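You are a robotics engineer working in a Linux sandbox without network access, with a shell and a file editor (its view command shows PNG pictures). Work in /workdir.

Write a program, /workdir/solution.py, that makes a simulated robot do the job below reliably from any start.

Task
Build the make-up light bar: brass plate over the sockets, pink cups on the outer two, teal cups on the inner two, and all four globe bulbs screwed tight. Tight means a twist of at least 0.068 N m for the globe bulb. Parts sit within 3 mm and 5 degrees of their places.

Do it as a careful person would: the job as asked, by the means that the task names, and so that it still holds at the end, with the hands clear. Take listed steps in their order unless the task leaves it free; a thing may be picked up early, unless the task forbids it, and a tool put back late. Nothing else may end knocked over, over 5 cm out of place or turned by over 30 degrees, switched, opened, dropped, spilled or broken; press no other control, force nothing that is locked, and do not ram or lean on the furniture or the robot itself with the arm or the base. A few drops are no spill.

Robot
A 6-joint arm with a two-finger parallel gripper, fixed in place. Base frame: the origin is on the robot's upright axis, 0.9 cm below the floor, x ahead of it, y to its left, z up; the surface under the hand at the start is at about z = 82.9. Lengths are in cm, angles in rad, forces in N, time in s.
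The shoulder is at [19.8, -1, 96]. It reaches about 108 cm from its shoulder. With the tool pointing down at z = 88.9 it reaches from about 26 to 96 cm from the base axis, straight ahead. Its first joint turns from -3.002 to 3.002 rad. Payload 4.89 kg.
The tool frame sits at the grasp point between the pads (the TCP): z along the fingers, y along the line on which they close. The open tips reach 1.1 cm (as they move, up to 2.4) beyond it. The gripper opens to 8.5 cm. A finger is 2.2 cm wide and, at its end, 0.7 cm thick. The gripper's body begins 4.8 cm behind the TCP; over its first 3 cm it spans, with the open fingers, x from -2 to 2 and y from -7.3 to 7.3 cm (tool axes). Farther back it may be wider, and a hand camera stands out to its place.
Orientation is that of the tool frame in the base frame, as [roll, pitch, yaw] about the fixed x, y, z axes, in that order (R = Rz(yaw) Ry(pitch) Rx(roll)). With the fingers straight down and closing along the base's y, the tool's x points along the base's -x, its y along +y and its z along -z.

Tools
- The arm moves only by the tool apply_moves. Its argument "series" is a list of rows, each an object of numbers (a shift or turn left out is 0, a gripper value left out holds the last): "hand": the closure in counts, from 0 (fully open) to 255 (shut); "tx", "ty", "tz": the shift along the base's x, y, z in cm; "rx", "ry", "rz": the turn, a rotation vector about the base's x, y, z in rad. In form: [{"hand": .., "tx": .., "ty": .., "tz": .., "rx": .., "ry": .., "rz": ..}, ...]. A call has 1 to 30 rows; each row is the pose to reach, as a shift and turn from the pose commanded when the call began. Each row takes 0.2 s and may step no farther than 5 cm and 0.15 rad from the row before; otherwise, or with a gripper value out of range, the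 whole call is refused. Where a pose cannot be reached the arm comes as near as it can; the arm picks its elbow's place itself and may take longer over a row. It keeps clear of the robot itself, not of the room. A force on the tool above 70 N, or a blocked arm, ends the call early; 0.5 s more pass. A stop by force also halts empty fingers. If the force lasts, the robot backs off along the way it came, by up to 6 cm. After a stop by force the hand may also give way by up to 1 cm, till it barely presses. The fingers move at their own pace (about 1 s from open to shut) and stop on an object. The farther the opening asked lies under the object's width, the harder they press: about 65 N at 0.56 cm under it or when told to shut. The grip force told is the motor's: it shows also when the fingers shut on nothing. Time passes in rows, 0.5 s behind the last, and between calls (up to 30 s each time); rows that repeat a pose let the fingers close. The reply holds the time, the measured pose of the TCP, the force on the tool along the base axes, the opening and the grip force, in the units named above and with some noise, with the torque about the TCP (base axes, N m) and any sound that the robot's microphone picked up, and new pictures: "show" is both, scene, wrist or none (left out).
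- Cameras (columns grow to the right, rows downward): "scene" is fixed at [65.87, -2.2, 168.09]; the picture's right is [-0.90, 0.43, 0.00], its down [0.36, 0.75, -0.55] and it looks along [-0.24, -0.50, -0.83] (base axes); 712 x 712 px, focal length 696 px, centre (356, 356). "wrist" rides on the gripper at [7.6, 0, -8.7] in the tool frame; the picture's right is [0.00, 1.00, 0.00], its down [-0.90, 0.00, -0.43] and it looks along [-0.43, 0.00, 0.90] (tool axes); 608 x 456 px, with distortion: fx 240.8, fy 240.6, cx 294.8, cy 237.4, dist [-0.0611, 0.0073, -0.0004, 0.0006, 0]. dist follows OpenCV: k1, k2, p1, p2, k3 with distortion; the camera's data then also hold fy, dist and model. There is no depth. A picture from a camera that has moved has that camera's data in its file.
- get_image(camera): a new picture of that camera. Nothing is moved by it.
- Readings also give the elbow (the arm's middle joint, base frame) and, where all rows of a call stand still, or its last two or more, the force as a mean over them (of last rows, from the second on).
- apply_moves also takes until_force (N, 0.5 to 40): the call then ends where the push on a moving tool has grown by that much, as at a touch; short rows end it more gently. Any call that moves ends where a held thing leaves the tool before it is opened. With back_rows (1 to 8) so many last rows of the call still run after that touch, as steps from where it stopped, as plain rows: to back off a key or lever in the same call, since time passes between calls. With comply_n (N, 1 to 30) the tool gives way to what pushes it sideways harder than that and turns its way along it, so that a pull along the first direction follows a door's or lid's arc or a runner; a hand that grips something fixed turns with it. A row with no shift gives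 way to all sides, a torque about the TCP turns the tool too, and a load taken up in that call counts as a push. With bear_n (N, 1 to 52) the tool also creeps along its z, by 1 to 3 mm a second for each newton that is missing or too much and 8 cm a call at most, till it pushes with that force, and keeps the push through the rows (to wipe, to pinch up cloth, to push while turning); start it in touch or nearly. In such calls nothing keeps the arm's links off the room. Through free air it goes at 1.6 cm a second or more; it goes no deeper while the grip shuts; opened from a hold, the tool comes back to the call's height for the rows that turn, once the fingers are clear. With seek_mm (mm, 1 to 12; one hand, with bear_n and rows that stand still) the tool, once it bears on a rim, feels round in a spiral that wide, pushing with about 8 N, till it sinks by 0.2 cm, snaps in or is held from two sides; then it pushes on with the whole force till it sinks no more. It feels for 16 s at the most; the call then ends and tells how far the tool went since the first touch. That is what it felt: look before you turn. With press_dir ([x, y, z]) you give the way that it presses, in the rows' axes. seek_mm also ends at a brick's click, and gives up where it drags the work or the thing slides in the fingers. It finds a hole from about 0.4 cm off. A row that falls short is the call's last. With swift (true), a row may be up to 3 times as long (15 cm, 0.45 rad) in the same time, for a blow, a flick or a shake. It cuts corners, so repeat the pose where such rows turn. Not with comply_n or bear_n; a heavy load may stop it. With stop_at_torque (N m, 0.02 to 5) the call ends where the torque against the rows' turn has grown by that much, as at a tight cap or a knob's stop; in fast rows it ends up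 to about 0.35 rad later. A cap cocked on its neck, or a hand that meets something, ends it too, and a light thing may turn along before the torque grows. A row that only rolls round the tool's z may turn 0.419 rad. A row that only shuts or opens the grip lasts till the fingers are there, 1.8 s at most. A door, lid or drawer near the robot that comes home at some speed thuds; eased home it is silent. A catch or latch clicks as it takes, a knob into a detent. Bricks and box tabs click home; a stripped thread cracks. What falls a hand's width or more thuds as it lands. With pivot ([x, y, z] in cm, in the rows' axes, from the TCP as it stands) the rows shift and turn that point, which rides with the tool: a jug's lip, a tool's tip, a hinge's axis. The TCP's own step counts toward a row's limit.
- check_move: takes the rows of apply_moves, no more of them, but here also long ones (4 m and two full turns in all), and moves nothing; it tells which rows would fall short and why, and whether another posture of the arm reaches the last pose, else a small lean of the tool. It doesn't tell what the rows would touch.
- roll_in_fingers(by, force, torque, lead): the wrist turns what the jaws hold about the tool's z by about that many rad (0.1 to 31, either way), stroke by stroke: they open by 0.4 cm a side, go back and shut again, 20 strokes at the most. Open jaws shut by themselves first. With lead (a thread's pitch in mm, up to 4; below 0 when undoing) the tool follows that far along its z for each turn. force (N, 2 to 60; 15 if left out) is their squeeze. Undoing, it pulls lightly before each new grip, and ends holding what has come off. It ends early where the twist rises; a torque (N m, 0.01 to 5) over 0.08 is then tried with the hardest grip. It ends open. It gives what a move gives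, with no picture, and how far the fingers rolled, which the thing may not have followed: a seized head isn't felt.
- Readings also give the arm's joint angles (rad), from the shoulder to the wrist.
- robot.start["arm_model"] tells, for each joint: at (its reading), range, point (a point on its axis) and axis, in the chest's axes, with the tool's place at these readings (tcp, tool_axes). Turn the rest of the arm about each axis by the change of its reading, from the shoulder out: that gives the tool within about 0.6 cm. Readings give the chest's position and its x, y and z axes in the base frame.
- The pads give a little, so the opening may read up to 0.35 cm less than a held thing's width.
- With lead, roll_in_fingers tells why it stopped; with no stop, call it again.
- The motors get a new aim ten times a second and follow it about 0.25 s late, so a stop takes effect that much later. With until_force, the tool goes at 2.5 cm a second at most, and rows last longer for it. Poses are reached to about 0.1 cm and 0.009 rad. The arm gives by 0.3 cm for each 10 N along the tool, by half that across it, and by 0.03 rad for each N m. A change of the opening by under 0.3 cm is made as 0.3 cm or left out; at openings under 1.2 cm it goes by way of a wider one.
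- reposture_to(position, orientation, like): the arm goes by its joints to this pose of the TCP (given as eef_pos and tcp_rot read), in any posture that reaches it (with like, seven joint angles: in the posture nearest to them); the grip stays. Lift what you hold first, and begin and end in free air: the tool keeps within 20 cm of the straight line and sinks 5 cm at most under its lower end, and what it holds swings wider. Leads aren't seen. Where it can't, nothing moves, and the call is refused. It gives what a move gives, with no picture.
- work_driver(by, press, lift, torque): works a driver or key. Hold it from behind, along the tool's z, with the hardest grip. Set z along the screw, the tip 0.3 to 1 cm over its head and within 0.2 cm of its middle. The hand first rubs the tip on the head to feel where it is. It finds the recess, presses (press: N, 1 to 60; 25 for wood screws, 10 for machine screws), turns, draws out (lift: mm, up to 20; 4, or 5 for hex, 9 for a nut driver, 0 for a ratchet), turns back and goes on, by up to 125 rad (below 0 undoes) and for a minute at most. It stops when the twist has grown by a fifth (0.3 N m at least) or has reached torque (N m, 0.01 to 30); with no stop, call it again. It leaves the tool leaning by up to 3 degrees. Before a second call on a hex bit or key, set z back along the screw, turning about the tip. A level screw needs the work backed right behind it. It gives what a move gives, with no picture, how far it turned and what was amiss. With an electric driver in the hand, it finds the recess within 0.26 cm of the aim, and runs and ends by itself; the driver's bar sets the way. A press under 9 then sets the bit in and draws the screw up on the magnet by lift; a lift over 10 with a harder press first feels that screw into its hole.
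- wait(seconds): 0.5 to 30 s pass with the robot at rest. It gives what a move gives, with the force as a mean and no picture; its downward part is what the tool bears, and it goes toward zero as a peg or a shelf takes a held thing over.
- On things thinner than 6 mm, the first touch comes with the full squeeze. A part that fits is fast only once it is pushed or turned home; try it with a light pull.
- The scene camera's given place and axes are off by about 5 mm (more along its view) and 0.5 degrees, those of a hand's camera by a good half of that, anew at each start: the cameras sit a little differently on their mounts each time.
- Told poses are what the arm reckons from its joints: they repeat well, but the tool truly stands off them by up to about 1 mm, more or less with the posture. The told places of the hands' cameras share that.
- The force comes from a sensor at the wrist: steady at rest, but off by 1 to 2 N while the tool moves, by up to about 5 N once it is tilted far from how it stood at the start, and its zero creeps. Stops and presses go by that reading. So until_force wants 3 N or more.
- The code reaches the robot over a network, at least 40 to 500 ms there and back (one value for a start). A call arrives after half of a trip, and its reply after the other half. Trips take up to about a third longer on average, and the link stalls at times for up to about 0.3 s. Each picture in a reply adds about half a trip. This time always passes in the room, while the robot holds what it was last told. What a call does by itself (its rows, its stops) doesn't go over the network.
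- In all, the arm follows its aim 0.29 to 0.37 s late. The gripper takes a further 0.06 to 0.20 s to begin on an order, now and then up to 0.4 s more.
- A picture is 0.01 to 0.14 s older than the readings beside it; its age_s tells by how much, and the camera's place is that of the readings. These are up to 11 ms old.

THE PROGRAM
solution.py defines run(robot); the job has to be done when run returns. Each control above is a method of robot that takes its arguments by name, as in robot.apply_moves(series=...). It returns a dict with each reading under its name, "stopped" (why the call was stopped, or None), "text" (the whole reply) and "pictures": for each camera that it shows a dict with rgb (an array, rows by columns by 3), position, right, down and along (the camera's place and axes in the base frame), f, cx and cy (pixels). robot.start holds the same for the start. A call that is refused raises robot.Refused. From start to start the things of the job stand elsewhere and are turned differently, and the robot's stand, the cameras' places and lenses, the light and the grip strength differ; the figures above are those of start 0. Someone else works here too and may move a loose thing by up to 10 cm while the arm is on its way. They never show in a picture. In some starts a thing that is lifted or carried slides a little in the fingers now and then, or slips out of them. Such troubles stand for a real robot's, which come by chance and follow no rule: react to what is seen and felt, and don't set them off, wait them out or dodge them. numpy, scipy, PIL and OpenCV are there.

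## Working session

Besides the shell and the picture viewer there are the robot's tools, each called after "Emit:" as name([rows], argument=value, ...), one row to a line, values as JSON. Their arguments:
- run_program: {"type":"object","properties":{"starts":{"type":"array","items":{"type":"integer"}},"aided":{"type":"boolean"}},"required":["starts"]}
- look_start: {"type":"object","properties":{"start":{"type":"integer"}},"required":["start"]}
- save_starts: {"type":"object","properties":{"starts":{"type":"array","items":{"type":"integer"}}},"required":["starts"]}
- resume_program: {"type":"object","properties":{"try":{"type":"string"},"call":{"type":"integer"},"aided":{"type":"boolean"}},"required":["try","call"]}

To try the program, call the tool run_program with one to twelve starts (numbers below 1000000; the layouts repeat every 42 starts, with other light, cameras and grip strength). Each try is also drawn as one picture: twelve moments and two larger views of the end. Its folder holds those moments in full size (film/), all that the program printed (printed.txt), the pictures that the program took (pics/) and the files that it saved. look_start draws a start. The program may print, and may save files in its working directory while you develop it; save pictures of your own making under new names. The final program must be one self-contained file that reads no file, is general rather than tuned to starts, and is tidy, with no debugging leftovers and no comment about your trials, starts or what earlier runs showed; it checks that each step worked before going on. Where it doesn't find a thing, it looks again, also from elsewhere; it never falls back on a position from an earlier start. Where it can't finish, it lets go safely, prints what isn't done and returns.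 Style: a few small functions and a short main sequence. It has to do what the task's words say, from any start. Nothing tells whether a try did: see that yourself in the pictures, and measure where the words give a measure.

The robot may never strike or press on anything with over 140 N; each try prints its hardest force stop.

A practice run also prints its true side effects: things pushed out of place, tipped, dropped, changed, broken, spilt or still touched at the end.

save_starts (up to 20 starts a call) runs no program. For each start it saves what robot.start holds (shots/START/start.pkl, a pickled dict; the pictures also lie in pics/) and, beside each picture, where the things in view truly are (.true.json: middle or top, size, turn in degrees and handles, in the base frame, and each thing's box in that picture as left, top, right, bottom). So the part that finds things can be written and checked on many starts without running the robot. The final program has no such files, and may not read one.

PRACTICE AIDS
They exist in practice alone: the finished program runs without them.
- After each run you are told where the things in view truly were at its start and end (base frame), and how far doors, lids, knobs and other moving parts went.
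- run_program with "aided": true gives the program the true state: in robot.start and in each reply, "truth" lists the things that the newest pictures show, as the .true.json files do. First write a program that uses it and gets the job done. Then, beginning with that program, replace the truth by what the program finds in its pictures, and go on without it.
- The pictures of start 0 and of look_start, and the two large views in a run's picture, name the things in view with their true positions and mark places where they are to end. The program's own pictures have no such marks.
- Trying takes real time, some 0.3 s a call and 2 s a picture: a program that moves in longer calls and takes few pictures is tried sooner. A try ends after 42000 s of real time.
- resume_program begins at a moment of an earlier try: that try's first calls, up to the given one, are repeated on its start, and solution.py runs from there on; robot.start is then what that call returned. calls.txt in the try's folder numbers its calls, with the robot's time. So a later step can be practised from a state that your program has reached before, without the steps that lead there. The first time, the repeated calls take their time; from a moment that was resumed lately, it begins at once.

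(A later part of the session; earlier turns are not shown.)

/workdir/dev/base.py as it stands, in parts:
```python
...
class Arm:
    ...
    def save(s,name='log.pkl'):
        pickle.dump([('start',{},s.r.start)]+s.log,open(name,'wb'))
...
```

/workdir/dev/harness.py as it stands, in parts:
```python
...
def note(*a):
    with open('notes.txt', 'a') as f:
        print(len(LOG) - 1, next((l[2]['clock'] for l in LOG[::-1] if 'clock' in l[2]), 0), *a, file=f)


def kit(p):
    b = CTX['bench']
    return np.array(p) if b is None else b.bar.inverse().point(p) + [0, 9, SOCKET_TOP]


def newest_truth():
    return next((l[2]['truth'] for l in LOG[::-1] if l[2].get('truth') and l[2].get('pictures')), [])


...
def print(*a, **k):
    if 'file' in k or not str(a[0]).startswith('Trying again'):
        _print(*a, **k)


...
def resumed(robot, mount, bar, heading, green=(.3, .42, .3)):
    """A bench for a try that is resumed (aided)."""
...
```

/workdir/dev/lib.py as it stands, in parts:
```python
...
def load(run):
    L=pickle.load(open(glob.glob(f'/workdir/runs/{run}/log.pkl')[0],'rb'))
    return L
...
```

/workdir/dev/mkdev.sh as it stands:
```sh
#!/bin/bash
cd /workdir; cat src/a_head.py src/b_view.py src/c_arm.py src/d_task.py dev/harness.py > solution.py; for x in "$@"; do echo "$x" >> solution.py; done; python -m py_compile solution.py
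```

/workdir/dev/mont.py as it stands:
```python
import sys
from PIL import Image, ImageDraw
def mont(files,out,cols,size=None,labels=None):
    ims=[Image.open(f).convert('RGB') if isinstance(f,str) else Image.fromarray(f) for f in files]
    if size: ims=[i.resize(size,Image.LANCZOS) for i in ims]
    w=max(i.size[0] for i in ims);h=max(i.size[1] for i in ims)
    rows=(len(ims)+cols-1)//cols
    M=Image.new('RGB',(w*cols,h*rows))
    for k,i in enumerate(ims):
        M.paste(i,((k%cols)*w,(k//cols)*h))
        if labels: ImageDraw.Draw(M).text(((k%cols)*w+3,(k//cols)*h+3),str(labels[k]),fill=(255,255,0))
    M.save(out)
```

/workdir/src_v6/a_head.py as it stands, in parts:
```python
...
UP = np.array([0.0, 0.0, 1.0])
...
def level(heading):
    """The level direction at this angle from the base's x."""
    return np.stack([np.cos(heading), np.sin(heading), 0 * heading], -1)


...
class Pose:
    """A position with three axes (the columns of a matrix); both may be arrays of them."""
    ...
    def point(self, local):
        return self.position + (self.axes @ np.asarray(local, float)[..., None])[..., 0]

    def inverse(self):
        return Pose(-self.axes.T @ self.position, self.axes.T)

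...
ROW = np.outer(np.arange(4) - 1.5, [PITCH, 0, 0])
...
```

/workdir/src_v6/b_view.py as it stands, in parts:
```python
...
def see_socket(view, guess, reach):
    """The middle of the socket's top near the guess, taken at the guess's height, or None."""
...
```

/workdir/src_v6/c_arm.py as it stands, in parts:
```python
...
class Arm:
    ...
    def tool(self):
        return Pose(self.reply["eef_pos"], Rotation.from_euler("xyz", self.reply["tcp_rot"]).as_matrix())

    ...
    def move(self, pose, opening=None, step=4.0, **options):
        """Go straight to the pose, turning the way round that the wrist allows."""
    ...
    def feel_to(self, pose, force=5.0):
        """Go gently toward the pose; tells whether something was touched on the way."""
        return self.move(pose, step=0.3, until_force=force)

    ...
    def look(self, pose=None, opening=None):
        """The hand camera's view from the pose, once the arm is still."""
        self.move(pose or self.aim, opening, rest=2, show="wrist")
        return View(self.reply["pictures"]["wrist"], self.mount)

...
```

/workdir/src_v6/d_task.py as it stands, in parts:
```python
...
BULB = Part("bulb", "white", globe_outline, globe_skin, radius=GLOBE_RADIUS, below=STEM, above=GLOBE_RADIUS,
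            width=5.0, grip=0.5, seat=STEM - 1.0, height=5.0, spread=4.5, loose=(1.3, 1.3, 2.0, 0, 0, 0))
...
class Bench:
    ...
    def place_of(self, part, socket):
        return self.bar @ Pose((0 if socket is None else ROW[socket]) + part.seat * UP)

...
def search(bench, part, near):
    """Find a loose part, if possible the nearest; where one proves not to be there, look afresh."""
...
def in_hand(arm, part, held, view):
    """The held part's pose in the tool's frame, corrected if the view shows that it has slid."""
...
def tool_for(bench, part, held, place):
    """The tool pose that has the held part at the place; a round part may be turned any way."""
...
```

Emit:
resume_program(try="052_start1036", call=321, aided=true)

```text
start 1036: the program ran to its end; ended at 612 s after 1 calls; force stops 0; side effects: bar bulb1 is still touched; picture: runs/055_start1036/film.png
truly, at the start (base frame, cm): brass cover plate middle [51.6, -37.1, 83.0], turned -134.0 degrees; fluted socket cup middle [65.8, -3.0, 83.0], turned -125.0 degrees; fluted socket cup middle [72.0, -11.0, 83.2], turned -134.0 degrees; fluted socket cup middle [81.5, -20.1, 83.2], turned -134.0 degrees; fluted socket cup middle [76.7, -15.5, 83.2], turned -134.0 degrees; globe bulb middle [64.6, -36.8, 86.6], turned -134.0 degrees; globe bulb middle [59.0, -42.6, 86.6], turned -134.0 degrees; globe bulb middle [53.5, -48.4, 86.6], turned -134.0 degrees; globe bulb middle [48.0, -54.2, 86.6], turned -134.0 degrees; curling wand switch middle [30.3, -58.0, 85.5], turned to -0.0 degrees (shut 0.0, open 50.0); curling wand middle [23.7, -65.5, 82.9], turned -134.0 degrees; lavender oil bottle pump middle [25.7, -79.2, 96.7], slid to -0.0 (shut 0.0, open 1.4); rose face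 cloth middle [-0.4, -61.6, 81.3], its own corners [[-1.8, -79.0, 81.3], [16.5, -63.6, 81.3], [1.1, -45.0, 81.3], [-17.2, -60.5, 81.3]], 100% lying open; lavender oil bottle middle [26.1, -79.6, 87.7], turned -134.0 degrees; rechargeable cell middle [37.8, -65.3, 81.9], turned -114.0 degrees; diffuser button middle [31.7, -82.9, 83.1], slid to -0.0 (shut 0.0, open 0.3)
truly, at the end (base frame, cm): brass cover plate middle [45.0, -30.9, 84.0], turned -134.0 degrees; fluted socket cup middle [36.1, -40.1, 85.7], turned -128.0 degrees; fluted socket cup middle [42.0, -34.0, 85.7], turned -157.0 degrees; fluted socket cup middle [47.9, -27.8, 85.7], turned -156.0 degrees; fluted socket cup middle [53.8, -21.7, 85.7], turned -149.0 degrees; globe bulb middle [64.6, -36.8, 86.6], turned -134.0 degrees; globe bulb middle [47.9, -27.8, 89.8], turned -128.0 degrees; globe bulb middle [42.0, -33.9, 89.0], turned -117.0 degrees; globe bulb middle [36.2, -40.1, 89.0], turned -118.0 degrees; light bar base middle [45.0, -30.9, 84.5], turned -134.0 degrees; light bar work board middle [58.2, -30.1, 82.7], turned -134.0 degrees; wax heat dial middle [77.2, -30.9, 85.0], turned to 0.0 degrees (shut 0.0, open 140.0); wide middle drawer middle [56.2, -3.2, 70.7], slid to 0.0 (shut 0.0, open 24.0); nail lamp button middle [67.4, -58.2, 91.9], slid to -0.0 (shut 0.0, open 0.3); nail lamp middle [69.7, -52.8, 86.3], turned -134.0 degrees; roller drawer middle [21.5, -39.6, 68.9], slid to 0.0 (shut 0.0, open 24.0)
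truly, parts that move: curling wand switch turns from 0 (shut) to 50 (open) degrees: -0 at the start, -0 to -0 on the way, -0 at the end; lavender oil bottle pump slides from 0 (shut) to 14 (open) mm: -0 at the start, -0 to -0 on the way, -0 at the end; diffuser button slides from 0 (shut) to 3 (open) mm: -0 at the start, -0 to -0 on the way, -0 at the end; wax heat dial turns from 0 (shut) to 140 (open) degrees: 0 at the start, 0 to 0 on the way, 0 at the end; wide middle drawer slides from 0 (shut) to 240 (open) mm: 0 at the start, 0 to 0 on the way, 0 at the end; nail lamp button slides from 0 (shut) to 3 (open) mm: -0 at the start, -0 to -0 on the way, -0 at the end; roller drawer slides from 0 (shut) to 240 (open) mm: 0 at the start, 0 to 0 on the way, 0 at the end
{'clock': 611.2, 'eef_pos': [47.79, -27.7, 91.69], 'tcp_rot': [-3.133, 0.255, 2.375], 'contact_force': [2.5, -1.5, 0.9], 'width': 4.97, 'gripper_force': 13.1, 'stopped': "stopped in row 9: the force on the tool changed by as much as was asked; the commanded pose now lies on the row's line, as far along as the tool got", 'sound': None}
{'eef_pos': [47.79, -27.7, 91.69], 'contact_force': [2.4, -1.7, 0.5], 'width': 4.97, 'gripper_force': 12.9}
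fluted socket cup [36.1, -40.1, 85.7] 0
fluted socket cup [42.0, -34.0, 85.7] 0
fluted socket cup [47.9, -27.8, 85.7] 0
fluted socket cup [53.8, -21.7, 85.7] 0
globe bulb [64.6, -36.8, 86.6] 0
globe bulb [47.9, -27.8, 89.8] 0
globe bulb [42.0, -33.9, 89.0] 0
globe bulb [36.2, -40.1, 89.0] 0
```

Emit:
resume_program(try="052_start1036", call=322, aided=true)

```text
start 1036: the program ran to its end; ended at 614 s after 1 calls; force stops 0; side effects: none; picture: runs/056_start1036/film.png
truly, at the start (base frame, cm): brass cover plate middle [51.6, -37.1, 83.0], turned -134.0 degrees; fluted socket cup middle [65.8, -3.0, 83.0], turned -125.0 degrees; fluted socket cup middle [72.0, -11.0, 83.2], turned -134.0 degrees; fluted socket cup middle [81.5, -20.1, 83.2], turned -134.0 degrees; fluted socket cup middle [76.7, -15.5, 83.2], turned -134.0 degrees; globe bulb middle [64.6, -36.8, 86.6], turned -134.0 degrees; globe bulb middle [59.0, -42.6, 86.6], turned -134.0 degrees; globe bulb middle [53.5, -48.4, 86.6], turned -134.0 degrees; globe bulb middle [48.0, -54.2, 86.6], turned -134.0 degrees; curling wand switch middle [30.3, -58.0, 85.5], turned to -0.0 degrees (shut 0.0, open 50.0); curling wand middle [23.7, -65.5, 82.9], turned -134.0 degrees; lavender oil bottle pump middle [25.7, -79.2, 96.7], slid to -0.0 (shut 0.0, open 1.4); rose face cloth middle [-0.4, -61.6, 81.3], its own corners [[-1.8, -79.0, 81.3], [16.5, -63.6, 81.3], [1.1, -45.0, 81.3], [-17.2, -60.5, 81.3]], 100% lying open; lavender oil bottle middle [26.1, -79.6, 87.7], turned -134.0 degrees; rechargeable cell middle [37.8, -65.3, 81.9], turned -114.0 degrees; diffuser button middle [31.7, -82.9, 83.1], slid to -0.0 (shut 0.0, open 0.3)
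truly, at the end (base frame, cm): brass cover plate middle [45.0, -30.9, 84.0], turned -134.0 degrees; fluted socket cup middle [36.1, -40.1, 85.7], turned -128.0 degrees; fluted socket cup middle [42.0, -34.0, 85.7], turned -157.0 degrees; fluted socket cup middle [47.9, -27.8, 85.7], turned -156.0 degrees; fluted socket cup middle [53.8, -21.7, 85.7], turned -149.0 degrees; globe bulb middle [64.6, -36.8, 86.6], turned -134.0 degrees; globe bulb middle [47.9, -27.8, 89.8], turned -128.0 degrees; globe bulb middle [42.0, -33.9, 89.0], turned -117.0 degrees; globe bulb middle [36.2, -40.1, 89.0], turned -118.0 degrees; light bar base middle [45.0, -30.9, 84.5], turned -134.0 degrees; light bar work board middle [58.2, -30.1, 82.7], turned -134.0 degrees; wax heat dial middle [77.2, -30.9, 85.0], turned to 0.0 degrees (shut 0.0, open 140.0); wide middle drawer middle [56.2, -3.2, 70.7], slid to 0.0 (shut 0.0, open 24.0); nail lamp button middle [67.4, -58.2, 91.9], slid to -0.0 (shut 0.0, open 0.3); nail lamp middle [69.7, -52.8, 86.3], turned -134.0 degrees; roller drawer middle [21.5, -39.6, 68.9], slid to 0.0 (shut 0.0, open 24.0)
truly, parts that move: curling wand switch turns from 0 (shut) to 50 (open) degrees: -0 at the start, -0 to -0 on the way, -0 at the end; lavender oil bottle pump slides from 0 (shut) to 14 (open) mm: -0 at the start, -0 to -0 on the way, -0 at the end; diffuser button slides from 0 (shut) to 3 (open) mm: -0 at the start, -0 to -0 on the way, -0 at the end; wax heat dial turns from 0 (shut) to 140 (open) degrees: 0 at the start, 0 to 0 on the way, 0 at the end; wide middle drawer slides from 0 (shut) to 240 (open) mm: 0 at the start, 0 to 0 on the way, 0 at the end; nail lamp button slides from 0 (shut) to 3 (open) mm: -0 at the start, -0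 to -0 on the way, -0 at the end; roller drawer slides from 0 (shut) to 240 (open) mm: 0 at the start, 0 to 0 on the way, 0 at the end
{'clock': 612.9, 'eef_pos': [47.8, -27.6, 91.68], 'tcp_rot': [-3.133, 0.255, 2.375], 'contact_force': [1.2, -0.7, 0.2], 'width': 6.43, 'gripper_force': 0.0, 'stopped': None, 'sound': None}
{'eef_pos': [47.8, -27.6, 91.68], 'contact_force': [1.4, -0.7, 0.3], 'width': 6.43, 'gripper_force': 0.1}
fluted socket cup [36.1, -40.1, 85.7] 0
fluted socket cup [42.0, -34.0, 85.7] 0
fluted socket cup [47.9, -27.8, 85.7] 0
fluted socket cup [53.8, -21.7, 85.7] 0
globe bulb [64.6, -36.8, 86.6] 0
globe bulb [47.9, -27.8, 89.8] 0
globe bulb [42.0, -33.9, 89.0] 0
globe bulb [36.2, -40.1, 89.0] 0
```

Emit:
resume_program(try="052_start1036", call=323, aided=true)

```text
start 1036: the program ran to its end; ended at 616 s after 1 calls; force stops 0; side effects: none; picture: runs/057_start1036/film.png
truly, at the start (base frame, cm): brass cover plate middle [51.6, -37.1, 83.0], turned -134.0 degrees; fluted socket cup middle [65.8, -3.0, 83.0], turned -125.0 degrees; fluted socket cup middle [72.0, -11.0, 83.2], turned -134.0 degrees; fluted socket cup middle [81.5, -20.1, 83.2], turned -134.0 degrees; fluted socket cup middle [76.7, -15.5, 83.2], turned -134.0 degrees; globe bulb middle [64.6, -36.8, 86.6], turned -134.0 degrees; globe bulb middle [59.0, -42.6, 86.6], turned -134.0 degrees; globe bulb middle [53.5, -48.4, 86.6], turned -134.0 degrees; globe bulb middle [48.0, -54.2, 86.6], turned -134.0 degrees; curling wand switch middle [30.3, -58.0, 85.5], turned to -0.0 degrees (shut 0.0, open 50.0); curling wand middle [23.7, -65.5, 82.9], turned -134.0 degrees; lavender oil bottle pump middle [25.7, -79.2, 96.7], slid to -0.0 (shut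 0.0, open 1.4); rose face cloth middle [-0.4, -61.6, 81.3], its own corners [[-1.8, -79.0, 81.3], [16.5, -63.6, 81.3], [1.1, -45.0, 81.3], [-17.2, -60.5, 81.3]], 100% lying open; lavender oil bottle middle [26.1, -79.6, 87.7], turned -134.0 degrees; rechargeable cell middle [37.8, -65.3, 81.9], turned -114.0 degrees; diffuser button middle [31.7, -82.9, 83.1], slid to -0.0 (shut 0.0, open 0.3)
truly, at the end (base frame, cm): brass cover plate middle [45.0, -30.9, 84.0], turned -134.0 degrees; fluted socket cup middle [36.1, -40.1, 85.7], turned -128.0 degrees; fluted socket cup middle [42.0, -34.0, 85.7], turned -157.0 degrees; fluted socket cup middle [47.9, -27.8, 85.7], turned -156.0 degrees; fluted socket cup middle [53.8, -21.7, 85.7], turned -149.0 degrees; globe bulb middle [64.6, -36.8, 86.6], turned -134.0 degrees; globe bulb middle [47.9, -27.8, 89.8], turned -128.0 degrees; globe bulb middle [42.0, -33.9, 89.0], turned -117.0 degrees; globe bulb middle [36.2, -40.1, 89.0], turned -118.0 degrees; light bar base middle [45.0, -30.9, 84.5], turned -134.0 degrees; light bar work board middle [58.2, -30.1, 82.7], turned -134.0 degrees; wax heat dial middle [77.2, -30.9, 85.0], turned to 0.0 degrees (shut 0.0, open 140.0); wide middle drawer middle [56.2, -3.2, 70.7], slid to 0.0 (shut 0.0, open 24.0); curling wand switch middle [30.3, -58.0, 85.5], turned to -0.0 degrees (shut 0.0, open 50.0); nail lamp button middle [67.4, -58.2, 91.9], slid to -0.0 (shut 0.0, open 0.3); nail lamp middle [69.7, -52.8, 86.3], turned -134.0 degrees
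truly, parts that move: curling wand switch turns from 0 (shut) to 50 (open) degrees: -0 at the start, -0 to -0 on the way, -0 at the end; lavender oil bottle pump slides from 0 (shut) to 14 (open) mm: -0 at the start, -0 to -0 on the way, -0 at the end; diffuser button slides from 0 (shut) to 3 (open) mm: -0 at the start, -0 to -0 on the way, -0 at the end; wax heat dial turns from 0 (shut) to 140 (open) degrees: 0 at the start, 0 to 0 on the way, 0 at the end; wide middle drawer slides from 0 (shut) to 240 (open) mm: 0 at the start, 0 to 0 on the way, 0 at the end; nail lamp button slides from 0 (shut) to 3 (open) mm: -0 at the start, -0 to -0 on the way, -0 at the end; roller drawer slides from 0 (shut) to 240 (open) mm: 0 at the start, 0 to 0 on the way, 0 at the end
{'clock': 615.2, 'eef_pos': [47.0, -26.9, 95.57], 'tcp_rot': [-3.133, 0.255, 2.375], 'contact_force': [1.7, -0.8, -0.2], 'width': 6.43, 'gripper_force': 0.0, 'stopped': None, 'sound': None}
{'eef_pos': [47.01, -26.91, 95.57], 'contact_force': [1.7, -0.9, 0.0], 'width': 6.43, 'gripper_force': 0.0}
fluted socket cup [36.1, -40.1, 85.7] 0
fluted socket cup [42.0, -34.0, 85.7] 0
fluted socket cup [47.9, -27.8, 85.7] 0
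fluted socket cup [53.8, -21.7, 85.7] 0
globe bulb [64.6, -36.8, 86.6] 0
globe bulb [47.9, -27.8, 89.8] 0
globe bulb [42.0, -33.9, 89.0] 0
globe bulb [36.2, -40.1, 89.0] 0
```

Emit:
resume_program(try="052_start1036", call=327, aided=true)

```text
start 1036: the program ran to its end; ended at 620 s after 1 calls; force stops 0; side effects: none; picture: runs/058_start1036/film.png
truly, at the start (base frame, cm): brass cover plate middle [51.6, -37.1, 83.0], turned -134.0 degrees; fluted socket cup middle [65.8, -3.0, 83.0], turned -125.0 degrees; fluted socket cup middle [72.0, -11.0, 83.2], turned -134.0 degrees; fluted socket cup middle [81.5, -20.1, 83.2], turned -134.0 degrees; fluted socket cup middle [76.7, -15.5, 83.2], turned -134.0 degrees; globe bulb middle [64.6, -36.8, 86.6], turned -134.0 degrees; globe bulb middle [59.0, -42.6, 86.6], turned -134.0 degrees; globe bulb middle [53.5, -48.4, 86.6], turned -134.0 degrees; globe bulb middle [48.0, -54.2, 86.6], turned -134.0 degrees; curling wand switch middle [30.3, -58.0, 85.5], turned to -0.0 degrees (shut 0.0, open 50.0); curling wand middle [23.7, -65.5, 82.9], turned -134.0 degrees; lavender oil bottle pump middle [25.7, -79.2, 96.7], slid to -0.0 (shut 0.0, open 1.4); rose face cloth middle [-0.4, -61.6, 81.3], its own corners [[-1.8, -79.0, 81.3], [16.5, -63.6, 81.3], [1.1, -45.0, 81.3], [-17.2, -60.5, 81.3]], 100% lying open; lavender oil bottle middle [26.1, -79.6, 87.7], turned -134.0 degrees; rechargeable cell middle [37.8, -65.3, 81.9], turned -114.0 degrees; diffuser button middle [31.7, -82.9, 83.1], slid to -0.0 (shut 0.0, open 0.3)
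truly, at the end (base frame, cm): brass cover plate middle [45.0, -30.9, 84.0], turned -134.0 degrees; fluted socket cup middle [36.1, -40.1, 85.7], turned -128.0 degrees; fluted socket cup middle [42.0, -34.0, 85.7], turned -157.0 degrees; fluted socket cup middle [47.9, -27.8, 85.7], turned -156.0 degrees; fluted socket cup middle [53.8, -21.7, 85.7], turned -149.0 degrees; globe bulb middle [64.6, -36.8, 86.6], turned -134.0 degrees; globe bulb middle [47.9, -27.8, 89.8], turned -128.0 degrees; globe bulb middle [42.0, -33.9, 89.0], turned -117.0 degrees; globe bulb middle [36.2, -40.1, 89.0], turned -118.0 degrees; light bar base middle [45.0, -30.9, 84.5], turned -134.0 degrees; light bar work board middle [58.2, -30.1, 82.7], turned -134.0 degrees; wax heat dial middle [77.2, -30.9, 85.0], turned to 0.0 degrees (shut 0.0, open 140.0); wax warmer middle [83.5, -36.9, 84.8], turned -134.0 degrees; nail lamp button middle [67.4, -58.2, 91.9], slid to -0.0 (shut 0.0, open 0.3); nail lamp middle [69.7, -52.8, 86.3], turned -134.0 degrees; wide middle drawer middle [56.2, -3.2, 70.7], slid to 0.0 (shut 0.0, open 24.0)
truly, parts that move: curling wand switch turns from 0 (shut) to 50 (open) degrees: -0 at the start, -0 to -0 on the way, -0 at the end; lavender oil bottle pump slides from 0 (shut) to 14 (open) mm: -0 at the start, -0 to -0 on the way, -0 at the end; diffuser button slides from 0 (shut) to 3 (open) mm: -0 at the start, -0 to -0 on the way, -0 at the end; wax heat dial turns from 0 (shut) to 140 (open) degrees: 0 at the start, 0 to 0 on the way, 0 at the end; wide middle drawer slides from 0 (shut) to 240 (open) mm: 0 at the start, 0 to 0 on the way, 0 at the end; nail lamp button slides from 0 (shut) to 3 (open) mm: -0 at the start, -0 to -0 on the way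, -0 at the end; roller drawer slides from 0 (shut) to 240 (open) mm: 0 at the start, 0 to 0 on the way, 0 at the end
{'clock': 619.0, 'eef_pos': [53.45, -26.6, 101.09], 'tcp_rot': [-3.14, 0.003, 2.555], 'contact_force': [0.5, -0.1, 0.4], 'width': 8.52, 'gripper_force': 0.0, 'stopped': None, 'sound': None}
{'eef_pos': [53.44, -26.6, 101.1], 'contact_force': [0.4, -0.3, 0.3], 'width': 8.52, 'gripper_force': 0.0}
fluted socket cup [36.1, -40.1, 85.7] 0
fluted socket cup [42.0, -34.0, 85.7] 0
fluted socket cup [47.9, -27.8, 85.7] 0
fluted socket cup [53.8, -21.7, 85.7] 0
globe bulb [64.6, -36.8, 86.6] 0
globe bulb [47.9, -27.8, 89.8] 0
globe bulb [42.0, -33.9, 89.0] 0
globe bulb [36.2, -40.1, 89.0] 0
```

```bash
cd /workdir && ls runs/058_start1036/pics; python - <<'E'
import json,glob
for f in sorted(glob.glob('runs/058_start1036/pics/*wrist.json')): print(f,json.load(open(f))['position'])
for i in (278,289,298,300,303,305,342,344,347,351,353,363,372,374,376,379,398,408,417):
    print(i,json.load(open(f'runs/052_start1036/pics/{i}_wrist.json'))['position'])
E
sed -n 225,300p runs/052_start1036/calls.txt | awk '{printf "%s %s %s; ", $1,$2,substr($4,1,1)}'
```

```text
374_wrist.json
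374_wrist.png
375_scene.json
375_scene.png
375_wrist.json
375_wrist.png
runs/058_start1036/pics/374_wrist.json [47.04, -22.37, 109.69]
runs/058_start1036/pics/375_wrist.json [47.03, -22.37, 109.69]
278 [48.11, -43.11, 103.36]
289 [40.73, -32.74, 100.42]
298 [42.1, -28.5, 109.7]
300 [36.44, -28.62, 106.71]
303 [42.11, -28.49, 109.69]
305 [36.46, -28.65, 106.72]
342 [42.06, -28.51, 109.77]
344 [36.37, -28.65, 106.75]
347 [47.8, -34.1, 114.88]
351 [58.8, -37.29, 106.32]
353 [53.19, -37.83, 103.37]
363 [46.71, -26.5, 100.38]
372 [47.01, -22.38, 109.71]
374 [41.44, -23.51, 106.69]
376 [44.87, -32.65, 108.69]
379 [51.12, -23.13, 108.72]
398 [58.56, -33.06, 103.01]
408 [46.68, -26.51, 100.31]
417 [46.97, -22.47, 109.73]
225 429.4 a; 226 431.7 a; 227 432.6 a; 228 433.6 a; 229 433.7 c; 230 435.8 a; 231 436.0 c; 232 437.6 a; 233 439.1 a; 234 439.2 c; 235 441.3 a; 236 443.5 a; 237 443.6 c; 238 445.6 a; 239 445.8 c; 240 447.3 a; 241 448.1 c; 242 449.1 a; 243 450.4 a; 244 454.7 a; 245 457.7 a; 246 459.4 a; 247 460.7 a; 248 461.9 a; 249 463.6 a; 250 464.9 a; 251 467.2 a; 252 469.7 a; 253 471.4 a; 254 473.8 a; 255 474.7 a; 256 475.6 a; 257 475.8 c; 258 477.5 a; 259 477.7 c; 260 479.2 a; 261 480.9 a; 262 481.1 c; 263 482.6 a; 264 482.8 c; 265 484.3 a; 266 486.0 a; 267 489.7 a; 268 492.8 a; 269 495.6 a; 270 496.9 a; 271 497.8 a; 272 499.5 a; 273 504.5 a; 274 506.2 a; 275 509.1 a; 276 510.7 a; 277 515.6 a; 278 517.3 a; 279 520.3 a; 280 522.0 a; 281 526.9 a; 282 528.6 a; 283 531.6 a; 284 533.5 a; 285 538.4 a; 286 540.2 a; 287 543.1 a; 288 544.6 a; 289 546.8 a; 290 555.5 a; 291 562.0 a; 292 567.6 a; 293 568.9 a; 294 570.7 a; 295 573.0 a; 296 573.9 a; 297 574.9 a; 298 575.0 c; 299 577.1 a; 300 577.3 c; 
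```

```bash
cd /workdir && ls runs/05[4-7]_start1036/pics; python - <<'E'
from PIL import Image
fs=['runs/052_start1036/pics/363_wrist.png','runs/052_start1036/pics/372_wrist.png','runs/058_start1036/pics/374_wrist.png','runs/052_start1036/pics/289_wrist.png','runs/052_start1036/pics/408_wrist.png','runs/052_start1036/pics/417_wrist.png']
im=Image.new('RGB',(608*3,456*2))
for k,f in enumerate(fs): im.paste(Image.open(f),((k%3)*608,(k//3)*456))
im.save('pics/sheet.png')
E
```

```text
runs/054_start1036/pics:
366_scene.json
366_scene.png
366_wrist.json
366_wrist.png

runs/055_start1036/pics:
368_scene.json
368_scene.png
368_wrist.json
368_wrist.png

runs/056_start1036/pics:
369_scene.json
369_scene.png
369_wrist.json
369_wrist.png

runs/057_start1036/pics:
370_scene.json
370_scene.png
370_wrist.json
370_wrist.png
```

View /workdir/pics/sheet.png

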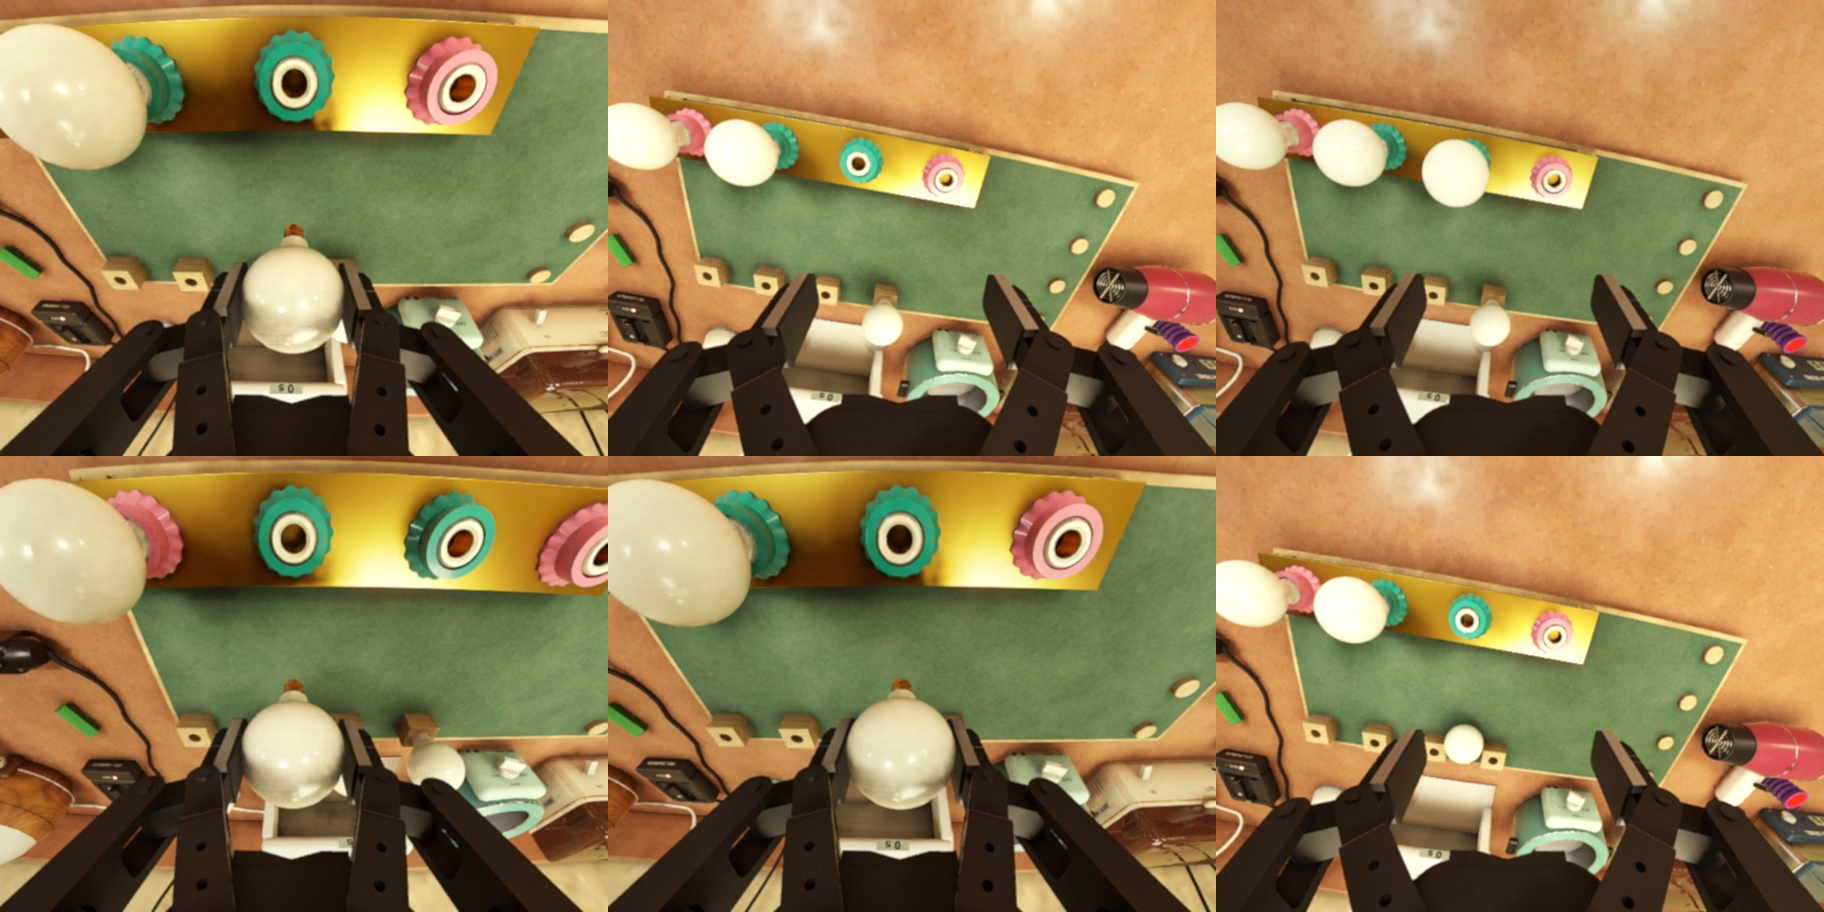

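Emit:
resume_program(try="052_start1036", call=319, aided=true)

```text
start 1036: the program ran to its end; ended at 608 s after 1 calls; force stops 0; side effects: bar bulb1 is still touched; picture: runs/059_start1036/film.png
truly, at the start (base frame, cm): brass cover plate middle [51.6, -37.1, 83.0], turned -134.0 degrees; fluted socket cup middle [65.8, -3.0, 83.0], turned -125.0 degrees; fluted socket cup middle [72.0, -11.0, 83.2], turned -134.0 degrees; fluted socket cup middle [81.5, -20.1, 83.2], turned -134.0 degrees; fluted socket cup middle [76.7, -15.5, 83.2], turned -134.0 degrees; globe bulb middle [64.6, -36.8, 86.6], turned -134.0 degrees; globe bulb middle [59.0, -42.6, 86.6], turned -134.0 degrees; globe bulb middle [53.5, -48.4, 86.6], turned -134.0 degrees; globe bulb middle [48.0, -54.2, 86.6], turned -134.0 degrees; curling wand switch middle [30.3, -58.0, 85.5], turned to -0.0 degrees (shut 0.0, open 50.0); curling wand middle [23.7, -65.5, 82.9], turned -134.0 degrees; lavender oil bottle pump middle [25.7, -79.2, 96.7], slid to -0.0 (shut 0.0, open 1.4); rose face cloth middle [-0.4, -61.6, 81.3], its own corners [[-1.8, -79.0, 81.3], [16.5, -63.6, 81.3], [1.1, -45.0, 81.3], [-17.2, -60.5, 81.3]], 100% lying open; lavender oil bottle middle [26.1, -79.6, 87.7], turned -134.0 degrees; rechargeable cell middle [37.8, -65.3, 81.9], turned -114.0 degrees; diffuser button middle [31.7, -82.9, 83.1], slid to -0.0 (shut 0.0, open 0.3)
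truly, at the end (base frame, cm): brass cover plate middle [45.0, -30.9, 84.0], turned -134.0 degrees; fluted socket cup middle [36.1, -40.1, 85.7], turned -128.0 degrees; fluted socket cup middle [42.0, -34.0, 85.7], turned -157.0 degrees; fluted socket cup middle [47.9, -27.8, 85.7], turned -157.0 degrees; fluted socket cup middle [53.8, -21.7, 85.7], turned -149.0 degrees; globe bulb middle [64.6, -36.8, 86.6], turned -134.0 degrees; globe bulb middle [53.7, -33.3, 92.0], turned -128.0 degrees; globe bulb middle [42.0, -33.9, 89.0], turned -118.0 degrees; globe bulb middle [36.2, -40.1, 89.0], turned -118.0 degrees; light bar work board middle [58.2, -30.1, 82.7], turned -134.0 degrees; light bar base middle [45.0, -30.9, 84.5], turned -134.0 degrees; wax heat dial middle [77.2, -30.9, 85.0], turned to 0.0 degrees (shut 0.0, open 140.0); nail lamp button middle [67.4, -58.2, 91.9], slid to -0.0 (shut 0.0, open 0.3); nail lamp middle [69.7, -52.8, 86.3], turned -134.0 degrees; wax warmer middle [83.5, -36.9, 84.8], turned -134.0 degrees; toothbrush charger middle [59.1, -67.6, 82.7], turned -134.0 degrees
truly, parts that move: curling wand switch turns from 0 (shut) to 50 (open) degrees: -0 at the start, -0 to -0 on the way, -0 at the end; lavender oil bottle pump slides from 0 (shut) to 14 (open) mm: -0 at the start, -0 to -0 on the way, -0 at the end; diffuser button slides from 0 (shut) to 3 (open) mm: -0 at the start, -0 to -0 on the way, -0 at the end; sprung minus contact slides from 0 (shut) to 4 (open) mm: -0 at the start, -0 to -0 on the way, -0 at the end; nail lamp button slides from 0 (shut) to 3 (open) mm: -0 at the start, -0 to -0 on the way, -0 at the end; wax heat dial turns from 0 (shut) to 140 (open) degrees: 0 at the start, 0 to 0 on the way, 0 at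 the end; roller drawer slides from 0 (shut) to 240 (open) mm: 0 at the start, 0 to 0 on the way, 0 at the end; wide middle drawer slides from 0 (shut) to 240 (open) mm: 0 at the start, 0 to 0 on the way, 0 at the end
{'clock': 606.4, 'eef_pos': [53.54, -33.2, 93.94], 'tcp_rot': [-3.131, 0.255, 2.377], 'contact_force': [1.6, -0.7, -0.4], 'width': 4.97, 'gripper_force': 13.1, 'stopped': None, 'sound': None}
{'eef_pos': [53.54, -33.19, 93.94], 'contact_force': [1.7, -0.8, -0.4], 'width': 4.97, 'gripper_force': 12.9}
fluted socket cup [36.1, -40.1, 85.7] 0
fluted socket cup [42.0, -34.0, 85.7] 0
fluted socket cup [47.9, -27.8, 85.7] 0
fluted socket cup [53.8, -21.7, 85.7] 0
globe bulb [64.6, -36.8, 86.6] 0
globe bulb [53.7, -33.3, 92.0] 0
globe bulb [42.0, -33.9, 89.0] 0
globe bulb [36.2, -40.1, 89.0] 0
```

```bash
cd /workdir && awk '/install bulb 0/{exit} 1' runs/053_start1036/notes.txt | grep -v "sits q\|chest" | cut -c1-170; cat dev/lib.py | head -40
```

```text
19 30.4 sightings 23
19 30.4 calib [0.077, 0.087, -0.03, 0.005, -0.003, 0.004] [ 45.03 -30.89  86.72] [ 0.26 -0.12  0.03]
19 30.4 == install brass plate None
23 35.4   survey brass plate [[0.0, 0.0, 1.3]]
35 35.4   survey bulb [[1.2, -9.4, 5.5], [9.4, -9.4, 5.4], [-6.9, -9.4, 5.5], [-15.0, -9.4, 5.4]]
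41 42.8   inspect q 1.37 [ 0.03 -0.01  1.35] tilt 0.2 err (array([-0.05, -0.01, -0.15]), 0)
47 57.5   picked 5.59 22.5 [ 0.01 -0.    0.93] lean 0.00 slant 0.00 head 0
52 62.8   in_hand q 0.56 [-0.05 -0.    0.07] tilt 0.5 err (array([-0.06, -0.04, -0.18]), 0)
54 68.6   seated [ 0.02 -0.05 -0.15] [-0.3, -0.4, 0.5]
66 80.0   sits -> True
66 80.0 == install pink cup 0
75 87.2   survey pink cup [[34.4, 13.6, 2.1], [33.0, -3.3, 2.1]]
81 108.7   inspect q 1.12 [34.48 13.69  1.46] tilt 12.8 err (array([-0.06,  0.22, -0.27]), 31)
87 121.2   picked 3.43 27.7 [-0.05  0.    1.43] lean 0.22 slant 0.01 head 120
92 130.0   in_hand q 0.79 [0.16 0.09 0.06] tilt 8.8 err (array([ 0.1 ,  0.03, -0.06]), 16)
92 130.0   SLID [0.16 0.09 0.06] [ 0.03 -0.15  0.03]
95 137.9 STOP stopped in row 4: it sank and bears again, or is held from two sides; the commanded pose i [-12.74   8.63   6.64]
95 137.9 SEEK 0, 0.0, 0.0], [0.0, 1.0, 0.0], [0.0, 0.0, 1.0]]
stopped in row 4: it sank and bears again, or is held from two sides; the commanded pose is now the measured one
101 144.2   in_hand q 0.80 [ 0.08 -0.   -0.13] tilt 1.6 err (array([0.03, 0.13, 0.09]), 11)
104 152.3 STOP stopped in row 4: it sank and bears again, or is held from two sides; the commanded pose i [-12.74   8.72   6.68]
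104 152.3 SEEK 0, 0.0, 0.0], [0.0, 1.0, 0.0], [0.0, 0.0, 1.0]]
stopped in row 4: it sank and bears again, or is held from two sides; the commanded pose is now the measured one
110 158.5   in_hand q 0.79 [ 0.11  0.04 -0.15] tilt 2.1 err (array([0.01, 0.1 , 0.09]), 11)
113 166.8 STOP stopped in row 4: it sank and bears again, or is held from two sides; the commanded pose i [-12.73   8.69   6.68]
113 166.8 SEEK 0, 0.0, 0.0], [0.0, 1.0, 0.0], [0.0, 0.0, 1.0]]
stopped in row 4: it sank and bears again, or is held from two sides; the commanded pose is now the measured one
114 167.9   seated [ 0.17 -0.04  0.76] [-1.1, 0.0, 1.5]
118 179.9   SETDOWN [34.53 13.67  1.74] 3.43
121 185.1 == install pink cup 0
135 203.1   sits -> False
136 206.2 TRUTH [('flute', [34.6, 13.6, 0.6], 26), ('flute', [33.0, 3.3, 0.9], 0), ('flute', [33.1, -9.8, 0.9], 0), ('flute', [33.0, -3.2, 0.9], 0)]
144 212.2   survey pink cup [[34.7, 13.6, 0.2], [32.9, -2.9, 2.5]]
150 229.5   inspect q 1.15 [34.58 14.02  1.49] tilt 25.2 err (array([-0.01,  0.02, -0.06]), 26)
156 242.1   picked 3.41 24.2 [-0.02 -0.    1.45] lean 0.44 slant 0.00 head 113
161 250.8   in_hand q 0.98 [0.21 0.04 0.13] tilt 2.2 err (array([-0.17,  0.04,  0.19]), 1)
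161 250.8   SLID [0.21 0.04 0.13] [ 0.03  0.03 -0.02]
163 255.8   seated [ 0.1  -0.16  0.32] [-0.1, -0.2, 1.0]
173 265.1   sits -> True
173 265.1 == install pink cup 3
182 270.8   survey pink cup [[33.0, -3.2, 2.2]]
188 295.1   inspect q 1.29 [33.03 -3.21  2.01] tilt 1.0 err (array([ 0.01, -0.07,  0.06]), 0)
194 305.5   picked 3.36 21.8 [ 0.01 -0.    1.43] lean 0.01 slant 0.01 head 112
199 311.8   in_hand q 1.16 [ 0.09  0.   -0.01] tilt 0.9 err (array([-0.03,  0.07,  0.04]), 0)
201 317.2   seated [-0.02  0.01  0.05] [0.2, 0.1, 0.8]
211 326.7   sits -> True
211 326.7 == install teal cup 1
216 331.4   survey teal cup [[33.0, 3.3, 2.2], [33.0, -9.8, 2.1]]
222 337.2   inspect q 1.25 [33.02  3.35  2.01] tilt 0.5 err (array([-0.06,  0.01,  0.06]), 0)
228 348.4   picked 3.41 24.1 [-0.04  0.    1.43] lean 0.00 slant 0.00 head 117
233 355.9   in_hand q 1.00 [ 0.07 -0.03 -0.  ] tilt 1.8 err (array([-0.12, -0.02,  0.02]), 0)
235 361.1   seated [0.01 0.02 0.04] [0.0, 0.0, 1.2]
245 370.4   sits -> True
245 370.4 == install teal cup 2
249 375.8   survey teal cup [[33.3, -10.5, 0.5]]
255 381.4   inspect q 1.24 [33.06 -9.8   2.  ] tilt 1.1 err (array([-0.01, -0.03,  0.05]), 0)
261 391.3   picked 3.29 19.2 [ 0.01 -0.    1.48] lean 0.01 slant 0.00 head 105
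263 394.0 STOP stopped in row 2: the held thing left the tool; the commanded pose is now the measured one [33.11 -9.76  9.22]
263 394.0 TROUBLE in carry the teal cup is not in the fingers
263 394.0 TROUBLE in seat the teal cup is not in the fingers
263 394.0 TROUBLE in install the teal cup is not in the fingers
265 397.2 == install teal cup 2
279 414.6   sits -> False
280 417.9 TRUTH [('flute', [-12.7, 8.9, 3.4], 0), ('flute', [-4.2, 9.0, 3.4], 0), ('flute', [33.2, -9.7, 0.9], 0), ('flute', [12.7, 9.1, 3.4], 0)]
285 423.1   survey teal cup [[33.1, -9.7, 2.0]]
291 429.0   inspect q 1.22 [33.16 -9.76  1.9 ] tilt 1.0 err (array([ 0.01, -0.03, -0.04]), 0)
297 439.3   picked 3.36 22.0 [-0.04 -0.    1.4 ] lean 0.01 slant 0.01 head 111
302 446.4   in_hand q 1.08 [ 0.09 -0.01 -0.1 ] tilt 0.6 err (array([-0.04, -0.  ,  0.12]), 1)
304 451.8   seated [-0.02  0.04 -0.03] [0.3, 0.2, 0.8]
314 461.2   sits -> True
import pickle,glob,time,sys
exec(''.join(open(f'/workdir/src/{f}.py').read() for f in ('a_head','b_view','c_arm','d_task')))
from mont import mont
np.set_printoptions(precision=3,suppress=True,linewidth=200)
def load(run):
    L=pickle.load(open(glob.glob(f'/workdir/runs/{run}/log.pkl')[0],'rb'))
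    return L
def pic(r,cam='wrist'):
    p=dict(r['pictures'][cam])
    if p['rgb'].ndim<3: p['rgb']=cv2.imdecode(p['rgb'],1)
    return p
def toolof(r): return Pose(r['eef_pos'],Rotation.from_euler('xyz',r['tcp_rot']).as_matrix())
def shots(L): return [i for i,l in enumerate(L) if i and 'wrist' in (l[2].get('pictures') or {})]
def truths(r,name): return [t for t in r.get('truth',[]) if name in t['name']]
def overlay(v,strokes,centre,r=55,size=330,col=(0,0,255)):
    x,y=v.project(centre).round().astype(int); k=size/(2*r)
    M=np.array([[k,0,-(x-r)*k],[0,k,-(y-r)*k]])
    im=cv2.warpAffine(v.picture['rgb'],M,(size,size),flags=cv2.INTER_CUBIC)
    for q in v.project(strokes).mean(-2).reshape(-1,2):
        cv2.circle(im,tuple(((M@[*q,1])*16).astype(int).tolist()),20,col,-1,cv2.LINE_AA,4)
    return im
def fits(L,part=None,tag=''):
    for i,(n,k,r) in enumerate(L):
        if n=='fit' and (part is None or k['part']==part) and tag in k['tag']:
            j=max(s for s in shots(L) if s<i)
            yield i,j,k,Pose(r['position'],r['axes']),r['quality']
MOUNT={'014_start1':[0.112,0.255,-0.138,-0.003,-0.003,0.001],'015_start2':[-0.345,0.036,-0.465,0,-0.004,0],'015_start3':[-0.055,0.111,0.077,0.003,-0.002,0],'015_start5':[-0.188,0.162,-0.32,0.005,-0.001,0.003],'015_start6':[0.398,-0.279,0.243,-0.002,-0.005,0.004],'015_start8':[0.123,-0.038,-0.26,0.003,0,0.001]}

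def is_green(rgb):
    hue, saturation, value = np.moveaxis(cv2.cvtColor(rgb, cv2.COLOR_RGB2HSV), -1, 0)
    return (hue > 60) & (hue < 160) & (saturation > 0.12) & (value > 0.1)
```

```bash
cd /workdir && python - <<'E'
import glob,re,numpy as np
tot=0;big=[]
for f in sorted(glob.glob('runs/*/notes.txt')):
    part=None
    for l in open(f):
        if '== install' in l: part=l.split('install')[1].strip()
        if 'in_hand q' in l: tot+=1
        if 'SLID' in l:
            v=[np.array(x.split(),float) for x in re.findall(r'\[([^\]]*)\]',l)]
            if np.linalg.norm(v[0])>0.3: big.append((f.split('/')[1],part,v[0],v[1]))
print(tot,len(big))
for b in big[-30:]: print(*b)
g={}
for f in sorted(glob.glob('runs/*/notes.txt')):
    for l in open(f):
        m=re.search(r'picked 4\.9\d? ([\d.]+)',l)
        if m: g.setdefault(f.split('start')[1].split('/')[0],[]).append(float(m.group(1)))
print({k:round(np.median(v)) for k,v in g.items()})
E
cat > dev/e_miss.py <<'E'
@experiment
def run(robot):
    b = resumed(robot, [0.077, 0.087, -0.03, 0.005, -0.003, 0.004], [45.0, -30.89, 86.72], -133.8); arm = b.arm
    def state(tag):
        v = arm.look()
        t = min((t for t in newest_truth() if 'globe' in t['name']), key=lambda t: np.linalg.norm(np.array(t['centre']) - arm.tool.position))
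        note(tag, 'tool', kit(arm.tool.position), 'bulb', kit(t['centre']), t['tilt'], 'in tool', arm.tool.inverse().point(t['centre']), arm.reply['width'], arm.reply['gripper_force'], arm.reply['contact_force'])
        return v
    v = state('first')
    held = arm.tool.inverse() @ Pose(np.array([53.7, -33.3, 92.0]) + 1.45 * UP)
    for off in ((0, 0), (0, .45), (.45, 0), (0, -.45), (0, .65), (.65, 0), (0, -.65), (0, .9), (0, -.9)):
        arm.move(tool_for(b, BULB, held, b.place_of(BULB, 2) + (-8 * level(b.across) + 2.3 * UP)), step=2)
        v = state('aside')
        held = in_hand(arm, BULB, held, v)
        exp = b.bar.point(ROW[2]); top = see_socket(v, exp, 1.0)
        b.bar += 0 if top is None else top - exp
        home = tool_for(b, BULB, held, b.place_of(BULB, 2) @ Pose([*off, 0]))
        arm.move(home + 1.9 * UP, step=2)
        state(f'above {off}')
        s = arm.feel_to(home + -0.5 * UP)
        note('   stopped', s, 'over home %.2f' % (arm.tool.position[2] - home.position[2]), arm.reply['contact_force'])
        state('down')
        arm.move(arm.aim + 3 * UP, step=1)
E
bash dev/mkdev.sh "$(cat dev/e_miss.py)"
```

```text
546 24
018_start1 teal cup 1 [-0.31 -0.03  0.49] [-0.   -0.15 -0.02]
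018_start10 teal cup 1 [-0.32  0.    0.47] [-0.01 -0.15  0.  ]
018_start11 teal cup 1 [-0.4   0.04  0.59] [ 0.01 -0.17  0.01]
018_start7 teal cup 1 [-0.38 -0.01  0.58] [-0.01 -0.16 -0.02]
018_start9 teal cup 1 [-0.46  0.02  0.65] [ 0.01 -0.15 -0.02]
018_start9 bulb 2 [ 0.13 -0.01 -0.39] [0.01 0.   0.01]
021_start12 bulb 1 [ 0.11  0.05 -0.45] [ 0.01 -0.01 -0.  ]
021_start22 pink cup 3 [0.11 0.01 0.4 ] [-0.   -0.01 -0.01]
021_start29 bulb 0 [-0.3  -0.06  1.  ] [-0.   -0.05  0.  ]
029_start23 pink cup 0 [ 0.07  0.01 -0.48] [ 0.01 -0.04  0.02]
029_start23 pink cup 0 [ 0.14  0.01 -0.36] [-0.03 -0.03  0.02]
029_start23 pink cup 0 [ 0.1  -0.02 -0.59] [-0.01  0.07  0.01]
029_start23 pink cup 0 [ 0.08 -0.03 -0.3 ] [-0.03 -0.05 -0.  ]
029_start23 pink cup 0 [ 0.16 -0.02 -0.44] [-0.02 -0.   -0.03]
029_start27 pink cup 3 [0.1  0.   0.48] [-0.03  0.01  0.  ]
029_start30 bulb 0 [ 0.1   0.04 -0.41] [ 0.   -0.01 -0.  ]
029_start32 bulb 1 [ 0.18  0.02 -0.58] [ 0.01 -0.03 -0.  ]
031_start23 teal cup 1 [0.05 0.03 0.54] [-0.01 -0.01  0.02]
032_start56 brass plate None [0.05 0.02 0.79] [ 0.03 -0.    0.01]
032_start79 brass plate None [ 0.04 -0.02  0.6 ] [-0.01 -0.01 -0.  ]
037_start215 bulb 3 [ 0.1   0.01 -0.37] [-0.01 -0.02  0.  ]
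037_start245 bulb 2 [ 0.27 -0.01 -0.63] [ 0.01 -0.03 -0.  ]
039_start1005 bulb 2 [ 0.24  0.04 -0.64] [-0.   -0.03  0.  ]
039_start1009 bulb 3 [ 0.27  0.03 -0.58] [ 0.01 -0.03 -0.  ]
{'1': 20, '10': 16, '11': 23, '7': 18, '9': 19, '12': 22, '14': 17, '21': 16, '22': 18, '29': 18, '19': 17, '20': 19, '24': 18, '25': 16, '26': 24, '27': 19, '28': 27, '30': 18, '31': 19, '32': 18, '4': 22, '23': 20, '33': 19, '34': 19, '35': 17, '36': 18, '55': 19, '56': 26, '71': 17, '76': 18, '77': 16, '79': 16, '80': 21, '81': 17, '204': 18, '215': 20, '226': 16, '234': 22, '235': 17, '239': 18, '245': 17, '264': 24, '269': 20, '75': 17, '82': 25, '83': 17, '1005': 18, '1006': 18, '1009': 18, '1027': 18, '1030': 24, '1036': 13}
```

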